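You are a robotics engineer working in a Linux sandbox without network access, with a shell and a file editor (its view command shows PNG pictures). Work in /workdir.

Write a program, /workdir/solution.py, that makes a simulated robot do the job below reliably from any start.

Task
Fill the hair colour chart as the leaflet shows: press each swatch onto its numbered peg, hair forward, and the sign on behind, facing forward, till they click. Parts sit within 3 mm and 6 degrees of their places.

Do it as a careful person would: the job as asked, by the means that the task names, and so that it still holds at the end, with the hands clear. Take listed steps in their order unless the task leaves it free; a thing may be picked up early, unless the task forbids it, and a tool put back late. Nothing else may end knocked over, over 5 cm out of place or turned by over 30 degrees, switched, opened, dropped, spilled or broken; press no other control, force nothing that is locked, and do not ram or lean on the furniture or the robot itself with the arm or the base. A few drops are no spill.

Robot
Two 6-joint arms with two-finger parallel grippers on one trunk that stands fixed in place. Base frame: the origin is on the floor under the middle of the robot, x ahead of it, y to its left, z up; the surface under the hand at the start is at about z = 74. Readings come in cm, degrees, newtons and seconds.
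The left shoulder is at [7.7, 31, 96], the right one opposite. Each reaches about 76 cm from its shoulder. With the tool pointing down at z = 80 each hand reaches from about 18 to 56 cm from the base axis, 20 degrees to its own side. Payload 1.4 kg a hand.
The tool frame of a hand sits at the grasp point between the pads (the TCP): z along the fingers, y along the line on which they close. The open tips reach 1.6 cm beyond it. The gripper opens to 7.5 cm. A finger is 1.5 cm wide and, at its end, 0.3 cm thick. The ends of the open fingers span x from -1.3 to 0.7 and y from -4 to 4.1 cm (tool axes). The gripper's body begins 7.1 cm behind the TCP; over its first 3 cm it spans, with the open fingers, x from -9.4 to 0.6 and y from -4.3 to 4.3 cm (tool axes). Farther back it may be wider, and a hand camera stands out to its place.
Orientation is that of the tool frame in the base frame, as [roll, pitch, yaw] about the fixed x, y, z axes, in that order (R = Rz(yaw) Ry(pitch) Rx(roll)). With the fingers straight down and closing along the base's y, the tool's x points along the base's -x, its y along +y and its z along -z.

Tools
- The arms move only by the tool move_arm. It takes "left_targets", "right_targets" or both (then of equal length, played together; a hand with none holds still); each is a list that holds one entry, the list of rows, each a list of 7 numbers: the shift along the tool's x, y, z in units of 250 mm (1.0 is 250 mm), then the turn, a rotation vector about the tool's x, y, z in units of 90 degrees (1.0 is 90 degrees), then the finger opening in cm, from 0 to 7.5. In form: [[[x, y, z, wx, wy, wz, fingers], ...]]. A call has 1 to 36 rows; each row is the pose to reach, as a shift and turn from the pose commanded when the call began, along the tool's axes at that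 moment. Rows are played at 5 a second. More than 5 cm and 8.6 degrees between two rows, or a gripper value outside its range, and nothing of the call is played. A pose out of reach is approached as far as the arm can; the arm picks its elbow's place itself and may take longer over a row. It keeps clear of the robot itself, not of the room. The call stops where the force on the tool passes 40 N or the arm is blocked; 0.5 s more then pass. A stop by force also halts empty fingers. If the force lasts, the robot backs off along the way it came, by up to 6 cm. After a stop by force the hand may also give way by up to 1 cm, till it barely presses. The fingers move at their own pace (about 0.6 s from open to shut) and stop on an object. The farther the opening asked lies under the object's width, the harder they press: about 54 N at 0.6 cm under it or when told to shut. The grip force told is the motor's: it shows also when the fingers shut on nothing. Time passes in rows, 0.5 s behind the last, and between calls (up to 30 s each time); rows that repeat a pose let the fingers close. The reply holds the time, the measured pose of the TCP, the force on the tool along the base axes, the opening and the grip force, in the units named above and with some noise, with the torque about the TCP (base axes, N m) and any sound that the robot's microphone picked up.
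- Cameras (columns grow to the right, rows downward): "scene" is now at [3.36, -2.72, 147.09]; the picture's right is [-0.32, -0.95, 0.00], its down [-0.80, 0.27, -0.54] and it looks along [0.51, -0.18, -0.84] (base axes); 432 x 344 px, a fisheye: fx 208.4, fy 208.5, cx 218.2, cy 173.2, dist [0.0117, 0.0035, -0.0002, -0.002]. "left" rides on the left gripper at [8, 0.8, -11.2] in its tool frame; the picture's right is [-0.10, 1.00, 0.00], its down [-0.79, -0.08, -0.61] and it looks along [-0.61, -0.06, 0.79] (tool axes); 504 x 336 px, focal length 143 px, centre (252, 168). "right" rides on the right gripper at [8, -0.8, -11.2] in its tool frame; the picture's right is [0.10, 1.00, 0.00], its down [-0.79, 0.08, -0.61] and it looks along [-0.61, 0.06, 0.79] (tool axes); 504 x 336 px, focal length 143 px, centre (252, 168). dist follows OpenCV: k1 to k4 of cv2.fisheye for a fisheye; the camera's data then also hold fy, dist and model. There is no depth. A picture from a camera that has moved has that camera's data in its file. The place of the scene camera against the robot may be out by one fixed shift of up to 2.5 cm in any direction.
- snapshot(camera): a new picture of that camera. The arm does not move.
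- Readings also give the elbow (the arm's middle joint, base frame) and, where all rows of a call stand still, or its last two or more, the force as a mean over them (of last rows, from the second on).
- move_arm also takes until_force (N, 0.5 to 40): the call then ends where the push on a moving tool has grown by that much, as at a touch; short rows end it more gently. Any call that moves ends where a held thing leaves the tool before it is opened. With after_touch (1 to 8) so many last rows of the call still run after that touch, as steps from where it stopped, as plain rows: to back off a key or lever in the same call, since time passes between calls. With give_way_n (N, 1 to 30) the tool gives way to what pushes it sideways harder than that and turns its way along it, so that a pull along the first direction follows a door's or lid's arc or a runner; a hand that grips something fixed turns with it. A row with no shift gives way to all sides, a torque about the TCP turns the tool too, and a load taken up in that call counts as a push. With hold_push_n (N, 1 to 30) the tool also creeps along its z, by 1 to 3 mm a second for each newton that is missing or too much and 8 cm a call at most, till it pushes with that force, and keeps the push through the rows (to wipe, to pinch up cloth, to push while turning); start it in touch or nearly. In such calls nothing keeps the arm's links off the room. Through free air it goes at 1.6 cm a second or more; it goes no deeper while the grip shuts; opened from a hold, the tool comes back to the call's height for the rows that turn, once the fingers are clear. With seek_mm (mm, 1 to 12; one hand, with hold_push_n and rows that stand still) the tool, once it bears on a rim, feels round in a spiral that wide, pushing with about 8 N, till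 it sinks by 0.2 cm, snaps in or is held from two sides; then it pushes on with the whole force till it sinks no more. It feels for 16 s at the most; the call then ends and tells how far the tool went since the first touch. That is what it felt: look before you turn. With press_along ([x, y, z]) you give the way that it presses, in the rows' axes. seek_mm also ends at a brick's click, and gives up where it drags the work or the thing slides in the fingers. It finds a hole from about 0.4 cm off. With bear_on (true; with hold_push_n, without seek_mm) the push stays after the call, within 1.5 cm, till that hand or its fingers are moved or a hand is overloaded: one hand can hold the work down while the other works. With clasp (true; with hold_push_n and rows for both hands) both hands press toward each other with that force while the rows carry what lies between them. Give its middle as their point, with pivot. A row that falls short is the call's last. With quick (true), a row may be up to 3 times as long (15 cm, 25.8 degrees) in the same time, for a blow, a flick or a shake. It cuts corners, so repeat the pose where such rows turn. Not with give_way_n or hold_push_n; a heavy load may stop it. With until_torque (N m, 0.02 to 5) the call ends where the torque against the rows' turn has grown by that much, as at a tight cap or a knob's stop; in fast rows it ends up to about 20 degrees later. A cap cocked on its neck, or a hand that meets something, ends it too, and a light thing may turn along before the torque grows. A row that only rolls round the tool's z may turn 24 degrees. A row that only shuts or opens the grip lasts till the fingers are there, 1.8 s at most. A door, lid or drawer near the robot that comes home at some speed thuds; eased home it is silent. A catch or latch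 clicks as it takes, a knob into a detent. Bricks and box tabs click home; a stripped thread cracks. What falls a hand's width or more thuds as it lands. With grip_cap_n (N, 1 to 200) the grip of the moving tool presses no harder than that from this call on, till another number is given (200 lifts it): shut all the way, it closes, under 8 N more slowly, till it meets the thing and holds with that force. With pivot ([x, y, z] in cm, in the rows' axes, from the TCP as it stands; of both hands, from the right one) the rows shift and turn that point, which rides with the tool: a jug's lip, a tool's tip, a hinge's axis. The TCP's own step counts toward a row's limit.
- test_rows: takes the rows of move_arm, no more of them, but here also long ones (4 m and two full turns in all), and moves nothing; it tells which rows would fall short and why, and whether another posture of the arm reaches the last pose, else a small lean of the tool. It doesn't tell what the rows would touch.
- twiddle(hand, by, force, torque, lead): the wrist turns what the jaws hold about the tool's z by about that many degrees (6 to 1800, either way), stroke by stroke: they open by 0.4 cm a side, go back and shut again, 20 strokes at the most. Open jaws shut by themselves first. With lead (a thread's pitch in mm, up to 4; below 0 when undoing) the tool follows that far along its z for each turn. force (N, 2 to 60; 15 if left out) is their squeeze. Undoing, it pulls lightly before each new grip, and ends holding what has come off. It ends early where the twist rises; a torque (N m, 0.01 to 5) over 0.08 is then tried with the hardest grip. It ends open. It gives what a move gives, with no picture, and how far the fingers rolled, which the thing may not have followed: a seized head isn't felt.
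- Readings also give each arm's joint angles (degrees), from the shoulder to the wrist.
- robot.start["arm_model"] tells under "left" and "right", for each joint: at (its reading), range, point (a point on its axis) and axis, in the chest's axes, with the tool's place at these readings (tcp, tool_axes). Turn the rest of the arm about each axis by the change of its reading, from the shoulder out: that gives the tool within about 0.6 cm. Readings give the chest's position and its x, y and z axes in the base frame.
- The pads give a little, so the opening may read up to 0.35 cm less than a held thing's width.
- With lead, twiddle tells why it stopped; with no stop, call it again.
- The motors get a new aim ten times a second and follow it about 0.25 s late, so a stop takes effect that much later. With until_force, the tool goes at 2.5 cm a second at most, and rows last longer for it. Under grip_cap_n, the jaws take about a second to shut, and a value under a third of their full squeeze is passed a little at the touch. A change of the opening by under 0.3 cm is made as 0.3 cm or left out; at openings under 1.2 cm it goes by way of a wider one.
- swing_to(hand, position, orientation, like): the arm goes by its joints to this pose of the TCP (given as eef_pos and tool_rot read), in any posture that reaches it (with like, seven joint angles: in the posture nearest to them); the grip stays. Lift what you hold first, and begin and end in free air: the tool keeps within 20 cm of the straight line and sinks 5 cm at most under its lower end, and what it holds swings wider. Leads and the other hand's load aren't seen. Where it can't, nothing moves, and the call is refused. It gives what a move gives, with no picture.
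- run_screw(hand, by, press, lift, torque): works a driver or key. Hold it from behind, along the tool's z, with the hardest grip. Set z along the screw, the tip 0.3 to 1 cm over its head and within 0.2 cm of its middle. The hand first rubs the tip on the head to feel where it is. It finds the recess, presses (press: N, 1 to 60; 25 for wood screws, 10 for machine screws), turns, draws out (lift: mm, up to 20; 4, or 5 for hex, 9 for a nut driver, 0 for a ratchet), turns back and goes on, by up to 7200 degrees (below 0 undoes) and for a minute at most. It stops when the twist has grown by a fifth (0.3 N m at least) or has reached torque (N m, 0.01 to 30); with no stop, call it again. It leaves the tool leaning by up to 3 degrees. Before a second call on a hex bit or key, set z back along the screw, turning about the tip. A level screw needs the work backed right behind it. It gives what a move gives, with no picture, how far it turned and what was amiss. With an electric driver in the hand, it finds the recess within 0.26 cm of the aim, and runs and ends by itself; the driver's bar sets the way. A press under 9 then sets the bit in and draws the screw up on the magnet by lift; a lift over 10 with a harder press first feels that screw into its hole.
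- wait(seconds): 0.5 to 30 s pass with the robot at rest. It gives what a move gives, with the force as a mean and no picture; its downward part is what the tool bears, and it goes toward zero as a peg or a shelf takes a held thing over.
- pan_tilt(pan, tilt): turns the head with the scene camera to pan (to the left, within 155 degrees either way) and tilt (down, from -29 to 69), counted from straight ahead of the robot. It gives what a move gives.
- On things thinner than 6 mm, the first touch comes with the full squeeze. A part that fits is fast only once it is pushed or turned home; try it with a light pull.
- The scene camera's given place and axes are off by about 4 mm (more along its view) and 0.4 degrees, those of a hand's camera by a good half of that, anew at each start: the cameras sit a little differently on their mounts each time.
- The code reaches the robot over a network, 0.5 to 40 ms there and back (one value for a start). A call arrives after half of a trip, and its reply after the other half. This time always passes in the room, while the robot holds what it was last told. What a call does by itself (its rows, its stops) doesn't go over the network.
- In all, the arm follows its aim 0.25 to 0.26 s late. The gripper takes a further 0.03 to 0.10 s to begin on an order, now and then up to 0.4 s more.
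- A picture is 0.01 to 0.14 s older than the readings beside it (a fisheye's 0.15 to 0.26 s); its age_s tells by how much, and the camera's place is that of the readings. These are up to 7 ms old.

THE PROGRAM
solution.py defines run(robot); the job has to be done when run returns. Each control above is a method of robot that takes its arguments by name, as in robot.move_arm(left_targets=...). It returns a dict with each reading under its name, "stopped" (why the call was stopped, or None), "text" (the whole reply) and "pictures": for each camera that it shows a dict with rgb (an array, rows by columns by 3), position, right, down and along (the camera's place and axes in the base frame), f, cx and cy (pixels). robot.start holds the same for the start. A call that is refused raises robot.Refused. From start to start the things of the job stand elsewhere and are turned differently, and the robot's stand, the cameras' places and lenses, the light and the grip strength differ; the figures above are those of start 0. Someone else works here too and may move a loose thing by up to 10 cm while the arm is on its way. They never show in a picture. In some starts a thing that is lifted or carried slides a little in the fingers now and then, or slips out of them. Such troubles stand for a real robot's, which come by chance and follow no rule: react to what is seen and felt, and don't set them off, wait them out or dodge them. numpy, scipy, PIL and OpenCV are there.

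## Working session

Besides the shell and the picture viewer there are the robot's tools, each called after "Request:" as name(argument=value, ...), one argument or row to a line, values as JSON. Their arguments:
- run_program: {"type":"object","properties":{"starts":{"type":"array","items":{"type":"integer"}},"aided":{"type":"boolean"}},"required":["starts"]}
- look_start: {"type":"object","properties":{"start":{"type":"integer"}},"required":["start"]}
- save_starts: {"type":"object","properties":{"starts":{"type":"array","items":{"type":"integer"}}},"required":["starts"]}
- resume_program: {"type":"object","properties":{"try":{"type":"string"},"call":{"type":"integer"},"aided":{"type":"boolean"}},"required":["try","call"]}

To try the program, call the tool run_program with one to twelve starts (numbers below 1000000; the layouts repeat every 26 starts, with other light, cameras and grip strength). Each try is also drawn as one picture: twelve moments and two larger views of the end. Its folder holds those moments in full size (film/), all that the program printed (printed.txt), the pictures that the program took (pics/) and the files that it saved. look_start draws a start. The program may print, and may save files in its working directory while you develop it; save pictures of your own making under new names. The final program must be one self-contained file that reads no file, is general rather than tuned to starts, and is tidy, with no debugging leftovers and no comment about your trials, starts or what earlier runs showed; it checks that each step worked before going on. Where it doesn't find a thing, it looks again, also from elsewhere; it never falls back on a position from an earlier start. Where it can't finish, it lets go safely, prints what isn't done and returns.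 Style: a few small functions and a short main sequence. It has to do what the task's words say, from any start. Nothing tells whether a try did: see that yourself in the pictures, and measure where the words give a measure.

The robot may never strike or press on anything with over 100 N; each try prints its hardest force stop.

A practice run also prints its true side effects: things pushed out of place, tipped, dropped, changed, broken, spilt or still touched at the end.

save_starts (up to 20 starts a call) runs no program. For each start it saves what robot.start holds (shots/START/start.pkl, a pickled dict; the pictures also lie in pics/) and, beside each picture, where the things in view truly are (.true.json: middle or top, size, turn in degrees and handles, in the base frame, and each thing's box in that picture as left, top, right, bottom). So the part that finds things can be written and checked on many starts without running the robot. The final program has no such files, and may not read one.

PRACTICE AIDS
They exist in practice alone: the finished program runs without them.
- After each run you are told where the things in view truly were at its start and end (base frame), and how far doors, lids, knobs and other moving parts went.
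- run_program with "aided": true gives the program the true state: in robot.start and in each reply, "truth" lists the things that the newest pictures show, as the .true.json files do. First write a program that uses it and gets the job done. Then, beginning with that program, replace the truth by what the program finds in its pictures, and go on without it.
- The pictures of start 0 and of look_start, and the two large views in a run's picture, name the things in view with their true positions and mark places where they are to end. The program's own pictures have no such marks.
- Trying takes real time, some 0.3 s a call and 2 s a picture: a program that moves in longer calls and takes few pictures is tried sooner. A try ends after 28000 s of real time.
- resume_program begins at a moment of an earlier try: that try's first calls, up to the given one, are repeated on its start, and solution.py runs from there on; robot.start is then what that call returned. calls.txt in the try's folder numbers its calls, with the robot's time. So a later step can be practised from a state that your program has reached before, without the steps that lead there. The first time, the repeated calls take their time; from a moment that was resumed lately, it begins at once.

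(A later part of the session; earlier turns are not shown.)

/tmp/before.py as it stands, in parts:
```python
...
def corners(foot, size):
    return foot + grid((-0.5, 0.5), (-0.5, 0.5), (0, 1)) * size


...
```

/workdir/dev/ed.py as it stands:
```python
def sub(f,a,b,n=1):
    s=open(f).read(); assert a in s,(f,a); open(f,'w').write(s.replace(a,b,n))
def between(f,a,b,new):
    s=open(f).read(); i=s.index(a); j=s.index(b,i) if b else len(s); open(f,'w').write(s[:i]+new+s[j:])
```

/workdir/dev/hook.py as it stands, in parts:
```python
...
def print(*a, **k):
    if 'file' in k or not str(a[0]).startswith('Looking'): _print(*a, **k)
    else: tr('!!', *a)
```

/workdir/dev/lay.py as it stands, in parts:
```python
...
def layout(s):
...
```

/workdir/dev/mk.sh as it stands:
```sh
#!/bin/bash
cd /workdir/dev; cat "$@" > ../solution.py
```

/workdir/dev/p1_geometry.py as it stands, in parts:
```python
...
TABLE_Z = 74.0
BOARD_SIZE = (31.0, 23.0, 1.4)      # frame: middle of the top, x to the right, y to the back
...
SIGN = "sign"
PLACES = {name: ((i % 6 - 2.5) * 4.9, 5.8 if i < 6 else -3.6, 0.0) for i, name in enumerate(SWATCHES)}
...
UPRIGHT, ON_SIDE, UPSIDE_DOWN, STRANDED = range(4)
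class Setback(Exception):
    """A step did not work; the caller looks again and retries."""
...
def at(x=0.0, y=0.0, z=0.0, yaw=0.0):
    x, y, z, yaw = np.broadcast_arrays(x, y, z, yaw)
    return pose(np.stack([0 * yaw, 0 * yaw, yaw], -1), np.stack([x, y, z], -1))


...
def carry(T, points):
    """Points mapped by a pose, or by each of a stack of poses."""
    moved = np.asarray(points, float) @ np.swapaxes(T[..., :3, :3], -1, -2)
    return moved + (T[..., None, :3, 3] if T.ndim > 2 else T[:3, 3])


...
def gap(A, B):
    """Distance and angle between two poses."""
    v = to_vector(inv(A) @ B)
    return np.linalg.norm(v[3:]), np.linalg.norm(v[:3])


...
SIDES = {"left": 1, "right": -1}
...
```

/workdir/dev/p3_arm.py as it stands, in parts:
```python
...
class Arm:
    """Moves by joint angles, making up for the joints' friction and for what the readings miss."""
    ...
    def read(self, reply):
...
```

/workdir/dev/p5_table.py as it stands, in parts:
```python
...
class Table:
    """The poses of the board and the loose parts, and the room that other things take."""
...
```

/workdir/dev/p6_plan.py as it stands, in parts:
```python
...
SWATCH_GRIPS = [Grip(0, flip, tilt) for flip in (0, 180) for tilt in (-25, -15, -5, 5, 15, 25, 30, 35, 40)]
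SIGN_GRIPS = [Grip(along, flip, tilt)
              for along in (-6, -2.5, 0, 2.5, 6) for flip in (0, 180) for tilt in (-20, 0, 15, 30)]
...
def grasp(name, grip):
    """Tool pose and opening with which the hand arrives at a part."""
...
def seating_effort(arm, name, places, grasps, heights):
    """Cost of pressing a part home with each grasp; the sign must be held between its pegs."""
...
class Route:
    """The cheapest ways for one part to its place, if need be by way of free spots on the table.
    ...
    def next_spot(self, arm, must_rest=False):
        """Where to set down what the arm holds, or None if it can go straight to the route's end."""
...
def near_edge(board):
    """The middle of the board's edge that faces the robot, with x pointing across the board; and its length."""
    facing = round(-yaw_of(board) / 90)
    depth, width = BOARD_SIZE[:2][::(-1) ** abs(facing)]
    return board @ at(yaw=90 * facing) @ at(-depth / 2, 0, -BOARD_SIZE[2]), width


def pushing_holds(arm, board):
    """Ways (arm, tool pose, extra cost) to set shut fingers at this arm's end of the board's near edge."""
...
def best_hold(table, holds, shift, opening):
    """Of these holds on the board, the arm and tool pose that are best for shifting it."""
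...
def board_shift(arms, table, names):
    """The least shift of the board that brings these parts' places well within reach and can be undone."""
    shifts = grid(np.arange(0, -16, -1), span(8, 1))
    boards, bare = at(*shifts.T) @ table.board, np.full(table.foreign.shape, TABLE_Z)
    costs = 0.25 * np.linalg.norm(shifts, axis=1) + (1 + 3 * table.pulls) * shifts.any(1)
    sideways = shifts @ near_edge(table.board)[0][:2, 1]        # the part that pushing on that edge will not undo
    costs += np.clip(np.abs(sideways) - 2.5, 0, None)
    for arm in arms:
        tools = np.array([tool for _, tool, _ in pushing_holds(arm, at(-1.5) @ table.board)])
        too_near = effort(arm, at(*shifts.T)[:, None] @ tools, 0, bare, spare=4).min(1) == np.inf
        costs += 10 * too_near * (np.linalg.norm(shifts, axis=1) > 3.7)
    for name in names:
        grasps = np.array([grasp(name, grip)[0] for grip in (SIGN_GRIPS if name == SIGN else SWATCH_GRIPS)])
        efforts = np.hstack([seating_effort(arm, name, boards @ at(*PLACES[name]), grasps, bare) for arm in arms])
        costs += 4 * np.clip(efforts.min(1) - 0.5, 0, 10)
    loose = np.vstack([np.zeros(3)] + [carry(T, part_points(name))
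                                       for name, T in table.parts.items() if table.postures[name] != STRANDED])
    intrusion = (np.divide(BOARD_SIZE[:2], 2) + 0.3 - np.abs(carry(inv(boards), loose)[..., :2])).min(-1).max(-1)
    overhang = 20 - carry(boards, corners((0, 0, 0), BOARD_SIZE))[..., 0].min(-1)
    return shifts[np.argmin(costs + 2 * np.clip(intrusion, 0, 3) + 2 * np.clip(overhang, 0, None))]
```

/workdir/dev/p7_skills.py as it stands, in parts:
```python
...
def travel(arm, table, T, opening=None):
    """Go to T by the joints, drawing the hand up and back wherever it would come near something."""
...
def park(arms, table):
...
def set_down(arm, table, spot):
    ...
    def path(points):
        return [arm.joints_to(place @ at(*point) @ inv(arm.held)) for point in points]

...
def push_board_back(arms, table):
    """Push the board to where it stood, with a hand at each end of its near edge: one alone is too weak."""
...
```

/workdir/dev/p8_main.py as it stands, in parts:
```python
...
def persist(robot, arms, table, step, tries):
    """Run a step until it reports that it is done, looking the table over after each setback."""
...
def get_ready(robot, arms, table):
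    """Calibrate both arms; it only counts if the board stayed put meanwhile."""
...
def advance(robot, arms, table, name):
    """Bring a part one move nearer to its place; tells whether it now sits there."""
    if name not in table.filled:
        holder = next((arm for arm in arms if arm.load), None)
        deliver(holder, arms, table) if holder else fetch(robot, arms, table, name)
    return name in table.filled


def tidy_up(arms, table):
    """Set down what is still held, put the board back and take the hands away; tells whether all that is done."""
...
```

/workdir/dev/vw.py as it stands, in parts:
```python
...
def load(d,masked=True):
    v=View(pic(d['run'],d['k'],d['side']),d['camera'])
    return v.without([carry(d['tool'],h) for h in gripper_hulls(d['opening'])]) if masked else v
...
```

```bash
cd /workdir/dev; cat > /tmp/e.py <<'EOF'
import sys; sys.path.insert(0,'/workdir/dev')
from ed import *
between('p7_skills.py', '    edge, width = near_edge(table.board)\n    way', '        travel(arm, table, at(z=4) @ tool, 0)', '''    way = near_edge(table.board)[0][:2, 0]
    length = (table.home - table.board)[:2, 3] @ way + 1.8
    if length < 3:
        raise Setback("the board has gone sideways")
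    for arm, hold in [best_hold(table, pushing_holds(arm, table.board), length * way, 0) for arm in arms]:
        tool = at(*-1.2 * way) @ hold
''')
between('p8_main.py', 'def tidy_up', None, '''def tidy_up(arms, table):
    """Set down what is still held and put the board back; tells whether all that is done."""
    for arm in arms:
        if arm.load == SIGN and arm.posture != UPRIGHT:
            set_down(arm, table, arm.source)
        elif arm.load:
            set_down(arm, table, Route(arms, table, arm.load).next_spot(arm, must_rest=True))
    astray = gap(table.board, table.home)[0] > 4.3
    if astray:
        push_board_back(arms, table)
    return not astray


def run(robot):
    arms, table = [Arm(robot, side) for side in SIDES], Table()
    if persist(robot, arms, table, lambda: get_ready(robot, arms, table), 4):
        for name in PLACES:
            if not persist(robot, arms, table, lambda: advance(robot, arms, table, name), 30):
                break
    tidy = persist(robot, arms, table, lambda: tidy_up(arms, table), 6)
    with contextlib.suppress(Setback, robot.Refused):
        park(arms, table)
    undone = [name for name in PLACES if name not in table.filled] + ["putting the board back"] * (not tidy)
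    undone += ["a part that was heard to come loose"] * any(arm.pops for arm in arms)
    print(f"Not done: {', '.join(undone)}" if undone else "The chart is complete.")
''')
EOF
python3 /tmp/e.py; cat > t21.py <<'EOF'
from lay import *
import pickle,time
exec(''.join(open(f).read() for f in('p3_arm.py','p4_survey.py','p5_table.py','p6_plan.py')))
class R: start=pickle.load(open('../shots/2/start.pkl','rb'))
arms=[Arm(R,s) for s in SIDES]
for s in range(26):
    L=layout(s); tb=Table(); tb.board=L['board']; tb.parts={n:L[n] for n in PLACES}; t=time.time()
    sh=board_shift(arms,tb,PLACES); t=time.time()-t
    bare=np.full(tb.foreign.shape,TABLE_Z); B=at(*sh)@tb.board
    ef=[np.hstack([seating_effort(a,n,B@at(*PLACES[n]),np.array([grasp(n,g)[0] for g in (SIGN_GRIPS if n==SIGN else SWATCH_GRIPS)]),bare) for a in arms]).min() for n in PLACES]
    print(s,sh,round(float(sh@near_edge(tb.board)[0][:2,1]),1),'corner',carry(B,corners((0,0,0),BOARD_SIZE))[:,0].min().round(1),'worst',np.sort(ef)[-3:].round(2),round(t,1))
EOF
python3 t21.py
```

```text
0 [-8. -4.] -1.8 corner 23.5 worst [0.   0.32 0.52] 0.6
1 [-7. -2.] -1.6 corner 33.7 worst [0.04 0.2  0.54] 0.4
2 [-6. -2.] -2.0 corner 33.4 worst [0.04 0.2  0.56] 0.4
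3 [-8.  3.] 1.7 corner 24.1 worst [0.04 0.2  0.45] 0.5
4 [0. 0.] 0.0 corner 25.4 worst [0. 0. 0.] 0.6
5 [0. 0.] 0.0 corner 24.2 worst [0.04 0.2  0.21] 0.5
6 [-5. -1.] -1.1 corner 31.8 worst [0.04 0.04 0.48] 0.5
7 [0. 0.] 0.0 corner 32.3 worst [0.04 0.04 0.04] 0.5
8 [-6. -2.] -2.0 corner 35.0 worst [0.14 0.27 0.37] 0.4
9 [0. 0.] 0.0 corner 24.5 worst [0.04 0.2  0.77] 0.5
10 [-4.  2.] 0.7 corner 23.5 worst [0.   0.39 0.5 ] 0.6
11 [-1.  2.] 1.9 corner 25.3 worst [0.04 0.2  0.53] 0.5
12 [-2.  2.] 1.6 corner 24.5 worst [0.04 0.48 0.49] 0.6
13 [0. 0.] 0.0 corner 31.9 worst [0.04 0.13 0.37] 0.5
14 [-6. -1.] -1.2 corner 32.7 worst [0.04 0.2  0.51] 0.5
15 [-7.  1.] 1.2 corner 34.5 worst [0.2  0.2  0.52] 0.4
16 [0. 0.] 0.0 corner 21.9 worst [0.  0.  0.2] 0.6
17 [-3.  0.] -0.5 corner 23.2 worst [0.04 0.2  0.25] 0.6
18 [0. 0.] 0.0 corner 25.4 worst [0.   0.   0.16] 0.5
19 [0. 0.] 0.0 corner 22.2 worst [0.04 0.04 0.4 ] 0.5
20 [-2.  0.] 0.1 corner 34.9 worst [0.16 0.2  0.21] 0.5
21 [-10.  -1.] 2.3 corner 24.8 worst [0.04 0.2  0.54] 0.5
22 [-5. -1.] -1.0 corner 32.4 worst [0.04 0.2  0.49] 0.4
23 [-2.  0.] -0.2 corner 26.0 worst [0.   0.13 0.2 ] 0.5
24 [-1. -1.] -0.8 corner 22.0 worst [0.   0.04 0.4 ] 0.5
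25 [-5. -1.] -2.5 corner 23.4 worst [0.04 0.14 0.88] 0.5
```

```bash
cd /workdir/dev; python3 - <<'EOF'
from ed import *
sub('p6_plan.py', "costs += 10 * too_near * (np.linalg.norm(shifts, axis=1) > 3.7)", "costs += 10 * (too_near & shifts.any(1) & (np.linalg.norm((boards - table.home)[:, :2, 3], axis=1) > 3.7))")
sub('t21.py', "tb.board=L['board']", "tb.board=tb.home=L['board']")
EOF
python3 t21.py | cut -d' ' -f1-4 | tr '\n' '|'; ./mk.sh p[1-8]_*.py hook.py; awk 'length>120 {print FILENAME":"FNR": "length}' p[1-8]_*.py; cat sm.py
```

```text
0 [-8. -4.] -1.8|1 [-7. -2.] -1.6|2 [-6. -2.] -2.0|3 [-8.  3.]|4 [0. 0.] 0.0|5 [0. 0.] 0.0|6 [-5. -1.] -1.1|7 [0. 0.] 0.0|8 [-6. -2.] -2.0|9 [0. 0.] 0.0|10 [-4.  2.]|11 [-1.  2.]|12 [-2.  2.]|13 [0. 0.] 0.0|14 [-6. -1.] -1.2|15 [-7.  1.]|16 [0. 0.] 0.0|17 [-3.  0.]|18 [0. 0.] 0.0|19 [0. 0.] 0.0|20 [-2.  0.]|21 [-10.  -1.]|22 [-5. -1.] -1.0|23 [-2.  0.]|24 [-1. -1.] -0.8|25 [-5. -1.] -2.5|import sys,glob,re,collections
for f in sorted(glob.glob(f'/workdir/runs/{sys.argv[1]}_*/trace.txt')):
    L=open(f).read().split('\n'); c=collections.OrderedDict()
    for a in L:
        if '!!' in a: c.setdefault(a.split('again: ')[1][:60].replace('the ',''),[]).append(a.split()[0])
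        if 'SLID' in a: c.setdefault('SLID',[]).append(a.split()[0])
        if 'DROP False' in a: c.setdefault('nodrop',[]).append(a.split()[0])
        if 'PRESS 0' in a: c.setdefault('noclick',[]).append(a.split()[0])
        if 'not taken' in a: c.setdefault('nottaken',[]).append(a.split()[0])
        if 'HEARD' in a and 'snap None' not in a and 'left the tool' not in a: c.setdefault(a.split('HEARD')[1][:70],[]).append(a.split()[0])
    print(f.split('/')[3],'picks',sum('PICK' in a for a in L),'|',*[f"{k}:{','.join(v[:4])}{'..x%d'%len(v) if len(v)>4 else ''};" for k,v in c.items()],*[a for a in L if 'pulled' in a])
```

Request:
run_program(
  starts=[103,104,200,201,202,203,204,205,206,207,218,220],
  aided=true,
)

```text
start 103: the program ran to its end; ended at 1062 s after 699 calls; force stops 0; side effects: none; picture: runs/038_start103/film.png
truly, at the start (base frame, cm): colour chart board middle [46.7, 0.0, 75.1], turned -18.0 degrees; rose pink hair swatch middle [40.1, 22.6, 74.9], turned -95.0 degrees; copper hair swatch middle [46.7, 27.9, 74.9], turned -90.0 degrees; teal hair swatch middle [36.3, 34.8, 74.9], turned -51.0 degrees; platinum hair swatch middle [61.3, 21.6, 74.9], turned -100.0 degrees; cherry red hair swatch middle [60.3, 28.6, 74.9], turned -85.0 degrees; black hair swatch middle [59.5, 35.5, 74.9], turned -68.0 degrees; moss green hair swatch middle [40.4, -20.3, 74.9], turned -87.0 degrees; golden hair swatch middle [33.9, -26.7, 74.9], turned -89.0 degrees; violet hair swatch middle [45.4, -29.4, 74.9], turned 60.0 degrees; chestnut hair swatch middle [52.2, -21.6, 74.9], turned -91.0 degrees; ink blue hair swatch middle [55.0, -28.3, 74.9], turned -81.0 degrees; slate grey hair swatch middle [57.1, -36.5, 74.9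], turned -72.0 degrees; hair colour sign middle [65.6, -28.3, 77.4], turned -86.0 degrees
truly, at the end (base frame, cm): colour chart board middle [46.1, -2.5, 75.1], turned -19.0 degrees; rose pink hair swatch middle [37.1, -6.3, 76.3], turned -20.0 degrees; copper hair swatch middle [44.8, 1.0, 76.3], turned -18.0 degrees; teal hair swatch middle [51.1, -11.0, 76.3], turned -18.0 degrees; platinum hair swatch middle [54.0, -2.1, 76.3], turned -19.0 degrees; cherry red hair swatch middle [32.4, -4.7, 76.3], turned -19.0 degrees; black hair swatch middle [35.4, 4.2, 76.3], turned -20.0 degrees; moss green hair swatch middle [55.7, -12.5, 76.3], turned -19.0 degrees; golden hair swatch middle [49.3, -0.5, 76.3], turned -20.0 degrees; violet hair swatch middle [41.7, -7.9, 76.3], turned -19.0 degrees; chestnut hair swatch middle [40.1, 2.6, 76.3], turned -19.0 degrees; ink blue hair swatch middle [46.4, -9.4, 76.3], turned -19.0 degrees; slate grey hair swatch middle [58.7, -3.6, 76.3], turned -19.0 degrees; hair colour sign middle [49.2, 6.8, 78.8], turned -18.0 degrees
The chart is complete.

start 104: the program ran to its end; ended at 1121 s after 707 calls; force stops 0; side effects: none; picture: runs/038_start104/film.png
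truly, at the start (base frame, cm): colour chart board middle [49.4, -6.2, 75.1], turned 15.0 degrees; rose pink hair swatch middle [45.7, 15.9, 74.9], turned -103.0 degrees; copper hair swatch middle [50.9, 22.2, 74.9], turned -86.0 degrees; teal hair swatch middle [47.9, 31.5, 74.9], turned -97.0 degrees; platinum hair swatch middle [58.0, 14.1, 74.9], turned -108.0 degrees; cherry red hair swatch middle [67.3, 17.4, 74.9], turned -98.0 degrees; black hair swatch middle [57.7, 34.0, 74.9], turned 21.0 degrees; moss green hair swatch middle [42.1, -26.5, 74.9], turned -58.0 degrees; golden hair swatch middle [52.0, -30.0, 74.9], turned -102.0 degrees; violet hair swatch middle [44.7, -38.5, 74.9], turned -165.0 degrees; chestnut hair swatch middle [66.0, -26.3, 74.9], turned -56.0 degrees; ink blue hair swatch middle [61.4, -34.0, 74.9], turned -101.0 degrees; slate grey hair swatch middle [52.9, -39.9, 74.9], turned -13.0 degrees; hair colour sign middle [74.6, -33.9, 77.4], turned -99.0 degrees
truly, at the end (base frame, cm): colour chart board middle [50.0, -8.7, 75.1], turned 14.0 degrees; rose pink hair swatch middle [44.4, -16.7, 76.3], turned 13.0 degrees; copper hair swatch middle [46.9, -6.3, 76.3], turned 14.0 degrees; teal hair swatch middle [58.7, -13.1, 76.3], turned 13.0 degrees; platinum hair swatch middle [56.4, -4.0, 76.3], turned 13.0 degrees; cherry red hair swatch middle [39.7, -17.8, 76.3], turned 14.0 degrees; black hair swatch middle [37.4, -8.7, 76.3], turned 14.0 degrees; moss green hair swatch middle [63.5, -11.9, 76.3], turned 15.0 degrees; golden hair swatch middle [51.7, -5.2, 76.3], turned 14.0 degrees; violet hair swatch middle [49.2, -15.5, 76.3], turned 14.0 degrees; chestnut hair swatch middle [42.2, -7.5, 76.3], turned 14.0 degrees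; ink blue hair swatch middle [54.0, -14.3, 76.3], turned 14.0 degrees; slate grey hair swatch middle [61.2, -2.8, 76.3], turned 14.0 degrees; hair colour sign middle [47.6, 0.9, 78.8], turned 14.0 degrees
The chart is complete.

start 200: the program ran to its end; ended at 934 s after 619 calls; force stops 0; side effects: none; picture: runs/038_start200/film.png
truly, at the start (base frame, cm): colour chart board middle [41.8, -10.9, 75.1], turned -175.0 degrees; rose pink hair swatch middle [39.0, 6.0, 74.9], turned -74.0 degrees; copper hair swatch middle [44.5, 15.7, 74.9], turned -63.0 degrees; teal hair swatch middle [37.4, 27.2, 74.9], turned -87.0 degrees; platinum hair swatch middle [59.6, 8.4, 74.9], turned 115.0 degrees; cherry red hair swatch middle [59.3, 15.5, 74.9], turned -82.0 degrees; black hair swatch middle [54.7, 24.7, 74.9], turned -164.0 degrees; moss green hair swatch middle [44.5, -31.6, 74.9], turned -72.0 degrees; golden hair swatch middle [46.7, -37.6, 74.9], turned -99.0 degrees; violet hair swatch middle [48.1, -48.6, 74.9], turned 22.0 degrees; chestnut hair swatch middle [60.0, -32.3, 74.9], turned 102.0 degrees; ink blue hair swatch middle [60.5, -39.1, 74.9], turned -83.0 degrees; slate grey hair swatch middle [68.5, -45.8, 74.9], turned 93.0 degrees; hair colour sign middle [70.1, -23.7, 77.4], turned -86.0 degrees
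truly, at the end (base frame, cm): colour chart board middle [41.8, -10.9, 75.1], turned -175.0 degrees; rose pink hair swatch middle [48.6, -3.9, 76.3], turned -175.0 degrees; copper hair swatch middle [44.5, -13.7, 76.3], turned -175.0 degrees; teal hair swatch middle [33.9, -5.1, 76.3], turned -175.0 degrees; platinum hair swatch middle [34.7, -14.4, 76.3], turned -175.0 degrees; cherry red hair swatch middle [53.5, -3.5, 76.3], turned -175.0 degrees; black hair swatch middle [54.2, -12.9, 76.3], turned -175.0 degrees; moss green hair swatch middle [29.0, -5.5, 76.3], turned -175.0 degrees; golden hair swatch middle [39.5, -14.1, 76.3], turned -174.0 degrees; violet hair swatch middle [43.7, -4.3, 76.3], turned -175.0 degrees; chestnut hair swatch middle [49.4, -13.3, 76.3], turned -176.0 degrees; ink blue hair swatch middle [38.9, -4.7, 76.3], turned -177.0 degrees; slate grey hair swatch middle [29.8, -14.8, 76.3], turned -176.0 degrees; hair colour sign middle [42.6, -20.7, 78.8], turned -176.0 degrees
The chart is complete.

start 201: the program ran to its end; ended at 1068 s after 681 calls; force stops 0; side effects: none; picture: runs/038_start201/film.png
truly, at the start (base frame, cm): colour chart board middle [39.1, -1.0, 75.1], turned 172.0 degrees; rose pink hair swatch middle [43.7, 20.9, 74.9], turned -37.0 degrees; copper hair swatch middle [46.7, 27.9, 74.9], turned -90.0 degrees; teal hair swatch middle [36.0, 29.0, 74.9], turned -79.0 degrees; platinum hair swatch middle [52.8, 20.0, 74.9], turned -106.0 degrees; cherry red hair swatch middle [56.5, 26.2, 74.9], turned -88.0 degrees; black hair swatch middle [47.7, 34.9, 74.9], turned 138.0 degrees; moss green hair swatch middle [45.5, -20.3, 74.9], turned -112.0 degrees; golden hair swatch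 middle [34.0, -22.2, 74.9], turned -75.0 degrees; violet hair swatch middle [48.6, -35.5, 74.9], turned 177.0 degrees; chestnut hair swatch middle [56.6, -21.6, 74.9], turned -103.0 degrees; ink blue hair swatch middle [64.2, -29.9, 74.9], turned 85.0 degrees; slate grey hair swatch middle [57.9, -36.8, 74.9], turned -75.0 degrees; hair colour sign middle [70.5, -17.9, 77.4], turned -121.0 degrees
truly, at the end (base frame, cm): colour chart board middle [39.2, 4.9, 75.1], turned 171.0 degrees; rose pink hair swatch middle [47.4, 10.1, 76.3], turned 171.0 degrees; copper hair swatch middle [41.1, 1.6, 76.3], turned 171.0 degrees; teal hair swatch middle [32.9, 12.4, 76.3], turned 172.0 degrees; platinum hair swatch middle [31.4, 3.1, 76.3], turned 171.0 degrees; cherry red hair swatch middle [52.2, 9.3, 76.3], turned 171.0 degrees; black hair swatch middle [50.8, 0.0, 76.3], turned 171.0 degrees; moss green hair swatch middle [28.0, 13.2, 76.3], turned 172.0 degrees; golden hair swatch middle [36.2, 2.3, 76.3], turned 172.0 degrees; violet hair swatch middle [42.6, 10.9, 76.3], turned 171.0 degrees; chestnut hair swatch middle [46.0, 0.8, 76.3], turned 171.0 degrees; ink blue hair swatch middle [37.7, 11.6, 76.3], turned 171.0 degrees; slate grey hair swatch middle [26.5, 3.9, 76.3], turned 172.0 degrees; hair colour sign middle [37.6, -4.9, 78.8], turned 171.0 degrees
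Not done: putting the board back

start 202: the program ran to its end; ended at 897 s after 610 calls; force stops 0; side effects: none; picture: runs/038_start202/film.png
truly, at the start (base frame, cm): colour chart board middle [48.9, 9.3, 75.1], turned -88.0 degrees; rose pink hair swatch middle [43.9, 32.5, 74.9], turned -79.0 degrees; copper hair swatch middle [47.1, 39.0, 74.9], turned -91.0 degrees; teal hair swatch middle [46.1, 45.3, 74.9], turned -89.0 degrees; platinum hair swatch middle [60.6, 31.1, 74.9], turned -77.0 degrees; cherry red hair swatch middle [59.7, 37.5, 74.9], turned -81.0 degrees; black hair swatch middle [64.7, 48.4, 74.9], turned 48.0 degrees; moss green hair swatch middle [39.9, -10.8, 74.9], turned -70.0 degrees; golden hair swatch middle [44.6, -17.3, 74.9], turned -102.0 degrees; violet hair swatch middle [39.6, -24.4, 74.9], turned -59.0 degrees; chestnut hair swatch middle [52.7, -10.6, 74.9], turned -80.0 degrees; ink blue hair swatch middle [55.8, -17.0, 74.9], turned -89.0 degrees; slate grey hair swatch middle [63.5, -28.1, 74.9], turned 110.0 degrees; hair colour sign middle [72.9, -17.7, 77.4], turned -94.0 degrees
truly, at the end (base frame, cm): colour chart board middle [47.7, 10.5, 75.1], turned -89.0 degrees; rose pink hair swatch middle [41.1, 17.7, 76.3], turned -89.0 degrees; copper hair swatch middle [50.6, 13.0, 76.3], turned -89.0 degrees; teal hair swatch middle [41.4, 3.0, 76.3], turned -89.0 degrees; platinum hair swatch middle [50.8, 3.2, 76.3], turned -89.0 degrees; cherry red hair swatch middle [41.0, 22.6, 76.3], turned -89.0 degrees; black hair swatch middle [50.4, 22.8, 76.3], turned -90.0 degrees; moss green hair swatch middle [41.5, -1.9, 76.3], turned -90.0 degrees; golden hair swatch middle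 [50.7, 8.0, 76.3], turned -88.0 degrees; violet hair swatch middle [41.2, 12.8, 76.3], turned -89.0 degrees; chestnut hair swatch middle [50.5, 17.9, 76.3], turned -89.0 degrees; ink blue hair swatch middle [41.3, 7.9, 76.3], turned -90.0 degrees; slate grey hair swatch middle [50.9, -1.7, 76.3], turned -90.0 degrees; hair colour sign middle [57.6, 10.7, 78.8], turned -89.0 degrees
The chart is complete.

start 203: the program ran to its end; ended at 1179 s after 785 calls; force stops 0; side effects: none; picture: runs/038_start203/film.png
truly, at the start (base frame, cm): colour chart board middle [53.2, 4.1, 75.1], turned 19.0 degrees; rose pink hair swatch middle [52.0, 27.8, 74.9], turned 87.0 degrees; copper hair swatch middle [51.9, 32.8, 74.9], turned -90.0 degrees; teal hair swatch middle [39.0, 34.2, 74.9], turned -71.0 degrees; platinum hair swatch middle [67.3, 24.3, 74.9], turned -100.0 degrees; cherry red hair swatch middle [63.2, 33.3, 74.9], turned -88.0 degrees; black hair swatch middle [52.5, 44.3, 74.9], turned -69.0 degrees; moss green hair swatch middle [51.6, -17.2, 74.9], turned -91.0 degrees; golden hair swatch middle [45.7, -22.5, 74.9], turned -104.0 degrees; violet hair swatch middle [48.1, -31.3, 74.9], turned -62.0 degrees; chestnut hair swatch middle [61.1, -15.7, 74.9], turned -92.0 degrees; ink blue hair swatch middle [62.6, -22.4, 74.9], turned 67.0 degrees; slate grey hair swatch middle [57.8, -32.5, 74.9], turned -72.0 degrees; hair colour sign middle [77.5, -14.1, 77.4], turned -105.0 degrees
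truly, at the end (base frame, cm): colour chart board middle [52.1, 7.0, 75.1], turned 21.0 degrees; rose pink hair swatch middle [47.7, -1.6, 76.3], turned 22.0 degrees; copper hair swatch middle [48.8, 8.9, 76.3], turned 22.0 degrees; teal hair swatch middle [61.3, 3.7, 76.3], turned 21.0 degrees; platinum hair swatch middle [57.9, 12.5, 76.3], turned 20.0 degrees; cherry red hair swatch middle [43.1, -3.4, 76.3], turned 21.0 degrees; black hair swatch middle [39.6, 5.4, 76.3], turned 20.0 degrees; moss green hair swatch middle [65.9, 5.5, 76.3], turned 22.0 degrees; golden hair swatch middle [53.3, 10.7, 76.3], turned 20.0 degrees; violet hair swatch middle [52.2, 0.2, 76.3], turned 22.0 degrees; chestnut hair swatch middle [44.2, 7.2, 76.3], turned 22.0 degrees; ink blue hair swatch middle [56.8, 2.0, 76.3], turned 22.0 degrees; slate grey hair swatch middle [62.5, 14.3, 76.3], turned 22.0 degrees; hair colour sign middle [48.5, 16.3, 78.8], turned 21.0 degrees
The chart is complete.

start 204: the program ran to its end; ended at 807 s after 584 calls; force stops 0; side effects: none; picture: runs/038_start204/film.png
truly, at the start (base frame, cm): colour chart board middle [48.9, -1.1, 75.1], turned -90.0 degrees; rose pink hair swatch middle [52.1, 19.7, 74.9], turned -70.0 degrees; copper hair swatch middle [41.0, 25.2, 74.9], turned -100.0 degrees; teal hair swatch middle [46.7, 37.0, 74.9], turned -104.0 degrees; platinum hair swatch middle [68.6, 19.2, 74.9], turned -88.0 degrees; cherry red hair swatch middle [54.2, 29.4, 74.9], turned -116.0 degrees; black hair swatch middle [60.4, 37.8, 74.9], turned -174.0 degrees; moss green hair swatch middle [50.9, -21.1, 74.9], turned -72.0 degrees; golden hair swatch middle [40.2, -23.3, 74.9], turned -93.0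 degrees; violet hair swatch middle [43.2, -33.1, 74.9], turned -53.0 degrees; chestnut hair swatch middle [60.4, -23.1, 74.9], turned -94.0 degrees; ink blue hair swatch middle [61.0, -29.5, 74.9], turned -96.0 degrees; slate grey hair swatch middle [54.0, -39.2, 74.9], turned -60.0 degrees; hair colour sign middle [69.2, -14.4, 77.4], turned -94.0 degrees
truly, at the end (base frame, cm): colour chart board middle [44.9, -2.3, 75.1], turned -90.0 degrees; rose pink hair swatch middle [38.6, 5.0, 76.3], turned -90.0 degrees; copper hair swatch middle [47.9, 0.1, 76.3], turned -90.0 degrees; teal hair swatch middle [38.4, -9.6, 76.3], turned -91.0 degrees; platinum hair swatch middle [47.8, -9.6, 76.3], turned -92.0 degrees; cherry red hair swatch middle [38.6, 10.0, 76.3], turned -91.0 degrees; black hair swatch middle [48.0, 9.9, 76.3], turned -91.0 degrees; moss green hair swatch middle [38.4, -14.6, 76.3], turned -90.0 degrees; golden hair swatch middle [47.9, -4.8, 76.3], turned -91.0 degrees; violet hair swatch middle [38.5, 0.1, 76.3], turned -90.0 degrees; chestnut hair swatch middle [48.0, 5.0, 76.3], turned -91.0 degrees; ink blue hair swatch middle [38.5, -4.7, 76.3], turned -91.0 degrees; slate grey hair swatch middle [47.8, -14.6, 76.3], turned -90.0 degrees; hair colour sign middle [54.8, -2.4, 78.8], turned -91.0 degrees
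The chart is complete.

start 205: the program ran to its end; ended at 941 s after 606 calls; force stops 0; side effects: none; picture: runs/038_start205/film.png
truly, at the start (base frame, cm): colour chart board middle [44.8, 13.3, 75.1], turned -7.0 degrees; rose pink hair swatch middle [41.7, 31.3, 74.9], turned -71.0 degrees; copper hair swatch middle [44.7, 37.4, 74.9], turned -86.0 degrees; teal hair swatch middle [40.0, 45.3, 74.9], turned -79.0 degrees; platinum hair swatch middle [58.9, 31.6, 74.9], turned -115.0 degrees; cherry red hair swatch middle [56.3, 38.5, 74.9], turned -83.0 degrees; black hair swatch middle [62.6, 46.2, 74.9], turned -110.0 degrees; moss green hair swatch middle [48.4, -7.0, 74.9], turned 177.0 degrees; golden hair swatch middle [37.2, -18.2, 74.9], turned -90.0 degrees; violet hair swatch middle [46.6, -16.7, 74.9], turned -113.0 degrees; chestnut hair swatch middle [61.9, -12.7, 74.9], turned -97.0 degrees; ink blue hair swatch middle [60.9, -17.9, 74.9], turned -85.0 degrees; slate grey hair swatch middle [49.0, -29.2, 74.9], turned 12.0 degrees; hair colour sign middle [71.9, -17.3, 77.4], turned -108.0 degrees
truly, at the end (base frame, cm): colour chart board middle [41.3, 13.1, 75.1], turned -8.0 degrees; rose pink hair swatch middle [33.2, 7.8, 76.3], turned -8.0 degrees; copper hair swatch middle [39.3, 16.4, 76.3], turned -8.0 degrees; teal hair swatch middle [47.8, 5.8, 76.3], turned -8.0 degrees; platinum hair swatch middle [49.0, 15.1, 76.3], turned -8.0 degrees; cherry red hair swatch middle [28.3, 8.4, 76.3], turned -9.0 degrees; black hair swatch middle [29.6, 17.8, 76.3], turned -9.0 degrees; moss green hair swatch middle [52.6, 5.1, 76.3], turned -9.0 degrees; golden hair swatch middle [44.2, 15.8, 76.3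], turned -8.0 degrees; violet hair swatch middle [38.1, 7.1, 76.3], turned -8.0 degrees; chestnut hair swatch middle [34.5, 17.1, 76.3], turned -8.0 degrees; ink blue hair swatch middle [42.9, 6.4, 76.3], turned -9.0 degrees; slate grey hair swatch middle [54.0, 14.4, 76.3], turned -6.0 degrees; hair colour sign middle [42.7, 22.9, 78.8], turned -8.0 degrees
The chart is complete.

start 206: the program ran to its end; ended at 1014 s after 646 calls; force stops 0; side effects: none; picture: runs/038_start206/film.png
truly, at the start (base frame, cm): colour chart board middle [40.6, 0.8, 75.1], turned -168.0 degrees; rose pink hair swatch middle [45.8, 23.1, 74.9], turned -98.0 degrees; copper hair swatch middle [46.1, 29.1, 74.9], turned -100.0 degrees; teal hair swatch middle [36.7, 35.4, 74.9], turned 63.0 degrees; platinum hair swatch middle [57.7, 21.0, 74.9], turned -92.0 degrees; cherry red hair swatch middle [56.4, 27.2, 74.9], turned -79.0 degrees; black hair swatch middle [55.7, 34.8, 74.9], turned 117.0 degrees; moss green hair swatch middle [46.3, -20.0, 74.9], turned -102.0 degrees; golden hair swatch middle [45.9, -28.5, 74.9], turned -101.0 degrees; violet hair swatch middle [34.9, -26.7, 74.9], turned -148.0 degrees; chestnut hair swatch middle [59.3, -21.1, 74.9], turned -101.0 degrees; ink blue hair swatch middle [60.3, -28.6, 74.9], turned -81.0 degrees; slate grey hair swatch middle [63.4, -36.0, 74.9], turned -121.0 degrees; hair colour sign middle [73.3, -26.8, 77.4], turned -80.0 degrees
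truly, at the end (base frame, cm): colour chart board middle [40.6, 0.8, 75.1], turned -168.0 degrees; rose pink hair swatch middle [46.4, 8.6, 76.3], turned -167.0 degrees; copper hair swatch middle [43.7, -1.6, 76.3], turned -168.0 degrees; teal hair swatch middle [32.0, 5.4, 76.3], turned -168.0 degrees; platinum hair swatch middle [34.1, -3.8, 76.3], turned -167.0 degrees; cherry red hair swatch middle [51.1, 9.7, 76.3], turned -167.0 degrees; black hair swatch middle [53.1, 0.5, 76.3], turned -166.0 degrees; moss green hair swatch middle [27.2, 4.3, 76.3], turned -166.0 degrees; golden hair swatch middle [38.8, -2.7, 76.3], turned -167.0 degrees; violet hair swatch middle [41.6, 7.5, 76.3], turned -167.0 degrees; chestnut hair swatch middle [48.4, -0.6, 76.3], turned -166.0 degrees; ink blue hair swatch middle [36.8, 6.5, 76.3], turned -166.0 degrees; slate grey hair swatch middle [29.2, -4.8, 76.3], turned -166.0 degrees; hair colour sign middle [42.8, -8.9, 78.8], turned -168.0 degrees
The chart is complete.

start 207: the program ran to its end; ended at 1013 s after 679 calls; force stops 0; side effects: none; picture: runs/038_start207/film.png
truly, at the start (base frame, cm): colour chart board middle [46.7, 0.0, 75.1], turned -18.0 degrees; rose pink hair swatch middle [40.1, 22.6, 74.9], turned -95.0 degrees; copper hair swatch middle [46.7, 27.9, 74.9], turned -90.0 degrees; teal hair swatch middle [36.3, 34.8, 74.9], turned -51.0 degrees; platinum hair swatch middle [61.3, 21.6, 74.9], turned -100.0 degrees; cherry red hair swatch middle [60.3, 28.6, 74.9], turned -85.0 degrees; black hair swatch middle [59.5, 35.5, 74.9], turned -68.0 degrees; moss green hair swatch middle [40.4, -20.3, 74.9], turned -87.0 degrees; golden hair swatch middle [33.9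, -26.7, 74.9], turned -89.0 degrees; violet hair swatch middle [45.4, -29.4, 74.9], turned 60.0 degrees; chestnut hair swatch middle [52.2, -21.6, 74.9], turned -91.0 degrees; ink blue hair swatch middle [55.0, -28.3, 74.9], turned -81.0 degrees; slate grey hair swatch middle [57.1, -36.5, 74.9], turned -72.0 degrees; hair colour sign middle [65.6, -28.3, 77.4], turned -86.0 degrees
truly, at the end (base frame, cm): colour chart board middle [45.7, -2.4, 75.1], turned -18.0 degrees; rose pink hair swatch middle [36.7, -6.2, 76.3], turned -19.0 degrees; copper hair swatch middle [44.3, 1.2, 76.3], turned -18.0 degrees; teal hair swatch middle [50.7, -10.8, 76.3], turned -18.0 degrees; platinum hair swatch middle [53.6, -1.9, 76.3], turned -19.0 degrees; cherry red hair swatch middle [32.1, -4.7, 76.3], turned -17.0 degrees; black hair swatch middle [35.0, 4.2, 76.3], turned -19.0 degrees; moss green hair swatch middle [55.4, -12.4, 76.3], turned -18.0 degrees; golden hair swatch middle [49.0, -0.4, 76.3], turned -19.0 degrees; violet hair swatch middle [41.4, -7.8, 76.3], turned -17.0 degrees; chestnut hair swatch middle [39.7, 2.7, 76.3], turned -18.0 degrees; ink blue hair swatch middle [46.1, -9.3, 76.3], turned -18.0 degrees; slate grey hair swatch middle [58.3, -3.4, 76.3], turned -18.0 degrees; hair colour sign middle [48.8, 7.0, 78.8], turned -18.0 degrees
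The chart is complete.

start 218: the program ran to its end; ended at 951 s after 634 calls; force stops 0; side effects: none; picture: runs/038_start218/film.png
truly, at the start (base frame, cm): colour chart board middle [45.7, 10.9, 75.1], turned -17.0 degrees; rose pink hair swatch middle [42.1, 30.0, 74.9], turned -83.0 degrees; copper hair swatch middle [42.3, 35.7, 74.9], turned -91.0 degrees; teal hair swatch middle [35.9, 43.2, 74.9], turned -54.0 degrees; platinum hair swatch middle [56.8, 31.8, 74.9], turned -106.0 degrees; cherry red hair swatch middle [53.4, 39.6, 74.9], turned -85.0 degrees; black hair swatch middle [59.6, 48.3, 74.9], turned -67.0 degrees; moss green hair swatch middle [37.0, -10.2, 74.9], turned -64.0 degrees; golden hair swatch middle [47.1, -14.0, 74.9], turned 109.0 degrees; violet hair swatch middle [39.9, -23.7, 74.9], turned 11.0 degrees; chestnut hair swatch middle [57.7, -9.2, 74.9], turned -95.0 degrees; ink blue hair swatch middle [54.8, -17.2, 74.9], turned 2.0 degrees; slate grey hair swatch middle [51.8, -28.9, 74.9], turned -75.0 degrees; hair colour sign middle [64.9, -16.7, 77.4], turned -93.0 degrees
truly, at the end (base frame, cm): colour chart board middle [46.0, 10.5, 75.1], turned -18.0 degrees; rose pink hair swatch middle [37.0, 6.6, 76.3], turned -17.0 degrees; copper hair swatch middle [44.5, 14.0, 76.3], turned -18.0 degrees; teal hair swatch middle [51.0, 2.1, 76.3], turned -17.0 degrees; platinum hair swatch middle [53.9, 11.0, 76.3], turned -17.0 degrees; cherry red hair swatch middle [32.3, 8.1, 76.3], turned -19.0 degrees; black hair swatch middle [35.2, 17.0, 76.3], turned -17.0 degrees; moss green hair swatch middle [55.7, 0.6, 76.3], turned -17.0 degrees; golden hair swatch middle [49.2, 12.5, 76.3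], turned -17.0 degrees; violet hair swatch middle [41.7, 5.1, 76.3], turned -17.0 degrees; chestnut hair swatch middle [39.9, 15.5, 76.3], turned -18.0 degrees; ink blue hair swatch middle [46.4, 3.6, 76.3], turned -18.0 degrees; slate grey hair swatch middle [58.6, 9.5, 76.3], turned -17.0 degrees; hair colour sign middle [49.0, 19.9, 78.8], turned -18.0 degrees
The chart is complete.

start 220: the program ran to its end; ended at 1041 s after 657 calls; force stops 0; side effects: none; picture: runs/038_start220/film.png
truly, at the start (base frame, cm): colour chart board middle [43.9, 6.6, 75.1], turned 169.0 degrees; rose pink hair swatch middle [40.4, 27.1, 74.9], turned -97.0 degrees; copper hair swatch middle [43.7, 33.7, 74.9], turned -85.0 degrees; teal hair swatch middle [43.7, 43.3, 74.9], turned -84.0 degrees; platinum hair swatch middle [59.6, 26.7, 74.9], turned -93.0 degrees; cherry red hair swatch middle [63.2, 33.0, 74.9], turned -115.0 degrees; black hair swatch middle [53.8, 39.1, 74.9], turned -71.0 degrees; moss green hair swatch middle [39.3, -11.8, 74.9], turned -78.0 degrees; golden hair swatch middle [42.7, -21.0, 74.9], turned -70.0 degrees; violet hair swatch middle [41.5, -28.3, 74.9], turned -62.0 degrees; chestnut hair swatch middle [57.3, -14.7, 74.9], turned -86.0 degrees; ink blue hair swatch middle [54.9, -22.8, 74.9], turned -36.0 degrees; slate grey hair swatch middle [52.3, -32.4, 74.9], turned -88.0 degrees; hair colour sign middle [67.6, -17.9, 77.4], turned -83.0 degrees
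truly, at the end (base frame, cm): colour chart board middle [41.3, 6.5, 75.1], turned 168.0 degrees; rose pink hair swatch middle [49.8, 11.2, 76.3], turned 168.0 degrees; copper hair swatch middle [43.1, 3.0, 76.3], turned 168.0 degrees; teal hair swatch middle [35.4, 14.3, 76.3], turned 168.0 degrees; platinum hair swatch middle [33.5, 5.1, 76.3], turned 168.0 degrees; cherry red hair swatch middle [54.6, 10.2, 76.3], turned 168.0 degrees; black hair swatch middle [52.7, 1.0, 76.3], turned 168.0 degrees; moss green hair swatch middle [30.7, 15.3, 76.3], turned 168.0 degrees; golden hair swatch middle [38.3, 4.1, 76.3], turned 169.0 degrees; violet hair swatch middle [45.0, 12.2, 76.3], turned 168.0 degrees; chestnut hair swatch middle [47.9, 2.0, 76.3], turned 168.0 degrees; ink blue hair swatch middle [40.2, 13.3, 76.3], turned 168.0 degrees; slate grey hair swatch middle [28.6, 6.1, 76.3], turned 169.0 degrees; hair colour sign middle [39.3, -3.2, 78.8], turned 168.0 degrees
The chart is complete.
```

```bash
cd /workdir/dev; python3 sm.py 038; head -12 ../runs/038_start201/trace.txt | cut -c1-200; grep -n "BOARD" -B3 -A3 ../runs/038_start201/trace.txt | head -40 | cut -c1-200
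```

```text
038_start103 picks 21 | SLID:273,296; 79 BOARD pulled [-0.  0.] 0 [-5. -1.] 656 BOARD pulled [-5.2 -1.1] 0
038_start104 picks 21 | nottaken:117; left arm was stopped: stopped in row 3 (left hand): :615; 80 BOARD pulled [-0.  0.] 0 [-7. -4.] 650 BOARD pulled [-7.4 -4.3] 0
038_start200 picks 23 | nottaken:267,321,325;
038_start201 picks 19 | left arm's views of board do not agree:39; board has gone sideways:662,669,672,675..x6; 120 BOARD pulled [2.7 4.8] -1 [-2.  1.] 662 BOARD pulled [0. 6.] 0 669 BOARD pulled [0.  5.9] -1 672 BOARD pulled [0.  5.9] -1 675 BOARD pulled [0.  5.9] -1 678 BOARD pulled [0.  5.9] -1 681 BOARD pulled [0.  5.9] -1
038_start202 picks 20 | nottaken:107; 81 BOARD pulled [-0. -0.] 0 [-1.  1.]
038_start203 picks 23 | noclick:687; 83 BOARD pulled [-0. -0.] 0 [-10.  -1.] 720 BOARD pulled [-10.3  -0.9] 3
038_start204 picks 17 | 79 BOARD pulled [0. 0.] 0 [-4. -1.]
038_start205 picks 19 | nodrop:170; 79 BOARD pulled [ 0. -0.] 0 [-3.  0.]
038_start206 picks 23 | nottaken:137,496; nodrop:271;
038_start207 picks 19 | 79 BOARD pulled [-0. -0.] 0 [-5. -1.] 637 BOARD pulled [-5.2 -1.1] 0
038_start218 picks 18 | 81 BOARD pulled [-0.  0.] 0 [-4.  1.] 591 BOARD pulled [-4.3  0.9] -1
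038_start220 picks 20 | SLID:179; nodrop:644; 81 BOARD pulled [0. 0.] 0 [-2.  0.]
7 survey [40.17  0.12] 172 missing [] tilted [] off []
39   SETBACK in calibrate the left arm's views of the board do not agree share 0.46/246
39 !! Looking again: the left arm's views of the board do not agree
47 survey [42.84  4.89] 171 missing [] tilted [] off []
80 calib left [-0.05 -0.57 -0.   -0.81  1.67 -0.08 -0.47 -0.47 -0.25 -3.99 -0.72 -4.11  0.05  0.06  0.36  0.17]
115 calib right [-0.37 -0.21 -0.    0.91  1.02  0.11 -0.29 -0.2   0.17 -1.08 -1.13 -0.16  0.02  0.08  0.29  0.17]
120 survey [42.84  4.89] 171 missing [] tilted [] off []
120 BOARD pulled [2.7 4.8] -1 [-2.  1.]
144 survey [40.22  6.04] 171 missing [] tilted [] off []
144 PICK black left (0, 180, 15, 0, 0, 0)
147  part ['1.00/30', '0.96/23', '0.70/21'] [6.22 0.33 0.14 0.09]  
150  part2 share 1.00/30 [ 0.51 -0.03  0.01 -0.01]
5-80 calib left [-0.05 -0.57 -0.   -0.81  1.67 -0.08 -0.47 -0.47 -0.25 -3.99 -0.72 -4.11  0.05  0.06  0.36  0.17]
6-115 calib right [-0.37 -0.21 -0.    0.91  1.02  0.11 -0.29 -0.2   0.17 -1.08 -1.13 -0.16  0.02  0.08  0.29  0.17]
7-120 survey [42.84  4.89] 171 missing [] tilted [] off []
8:120 BOARD pulled [2.7 4.8] -1 [-2.  1.]
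9-144 survey [40.22  6.04] 171 missing [] tilted [] off []
10-144 PICK black left (0, 180, 15, 0, 0, 0)
11-147  part ['1.00/30', '0.96/23', '0.70/21'] [6.22 0.33 0.14 0.09]  
--
217-656  DROP True calls 1 [-0.23  0.07 -0.11 -0.01  0.06 -0.02]
218-659    HEARD snap None
219-660  PRESS 1 calls 4 [-0.36  0.09 -0.11  0.    0.02 -0.11]
220:662 BOARD pulled [0. 6.] 0
221-662   SETBACK in push_board_back the board has gone sideways share 1.00/70
222-662 !! Looking again: the board has gone sideways
223-669 survey [40.21  6.01] 171 missing [] tilted [] off []
224:669 BOARD pulled [0.  5.9] -1
225-669   SETBACK in push_board_back the board has gone sideways share 0.88/116
226-669 !! Looking again: the board has gone sideways
227-672 survey [40.22  6.01] 171 missing [] tilted [] off []
228:672 BOARD pulled [0.  5.9] -1
229-672   SETBACK in push_board_back the board has gone sideways share 0.88/116
230-672 !! Looking again: the board has gone sideways
231-675 survey [40.21  6.01] 171 missing [] tilted [] off []
232:675 BOARD pulled [0.  5.9] -1
233-675   SETBACK in push_board_back the board has gone sideways share 0.86/114
234-675 !! Looking again: the board has gone sideways
235-678 survey [40.22  6.01] 171 missing [] tilted [] off []
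236:678 BOARD pulled [0.  5.9] -1
237-678   SETBACK in push_board_back the board has gone sideways share 0.88/116
238-678 !! Looking again: the board has gone sideways
239-681 survey [40.21  6.01] 171 missing [] tilted [] off []
240:681 BOARD pulled [0.  5.9] -1
241-681   SETBACK in push_board_back the board has gone sideways share 0.86/114
242-681 !! Looking again: the board has gone sideways
```

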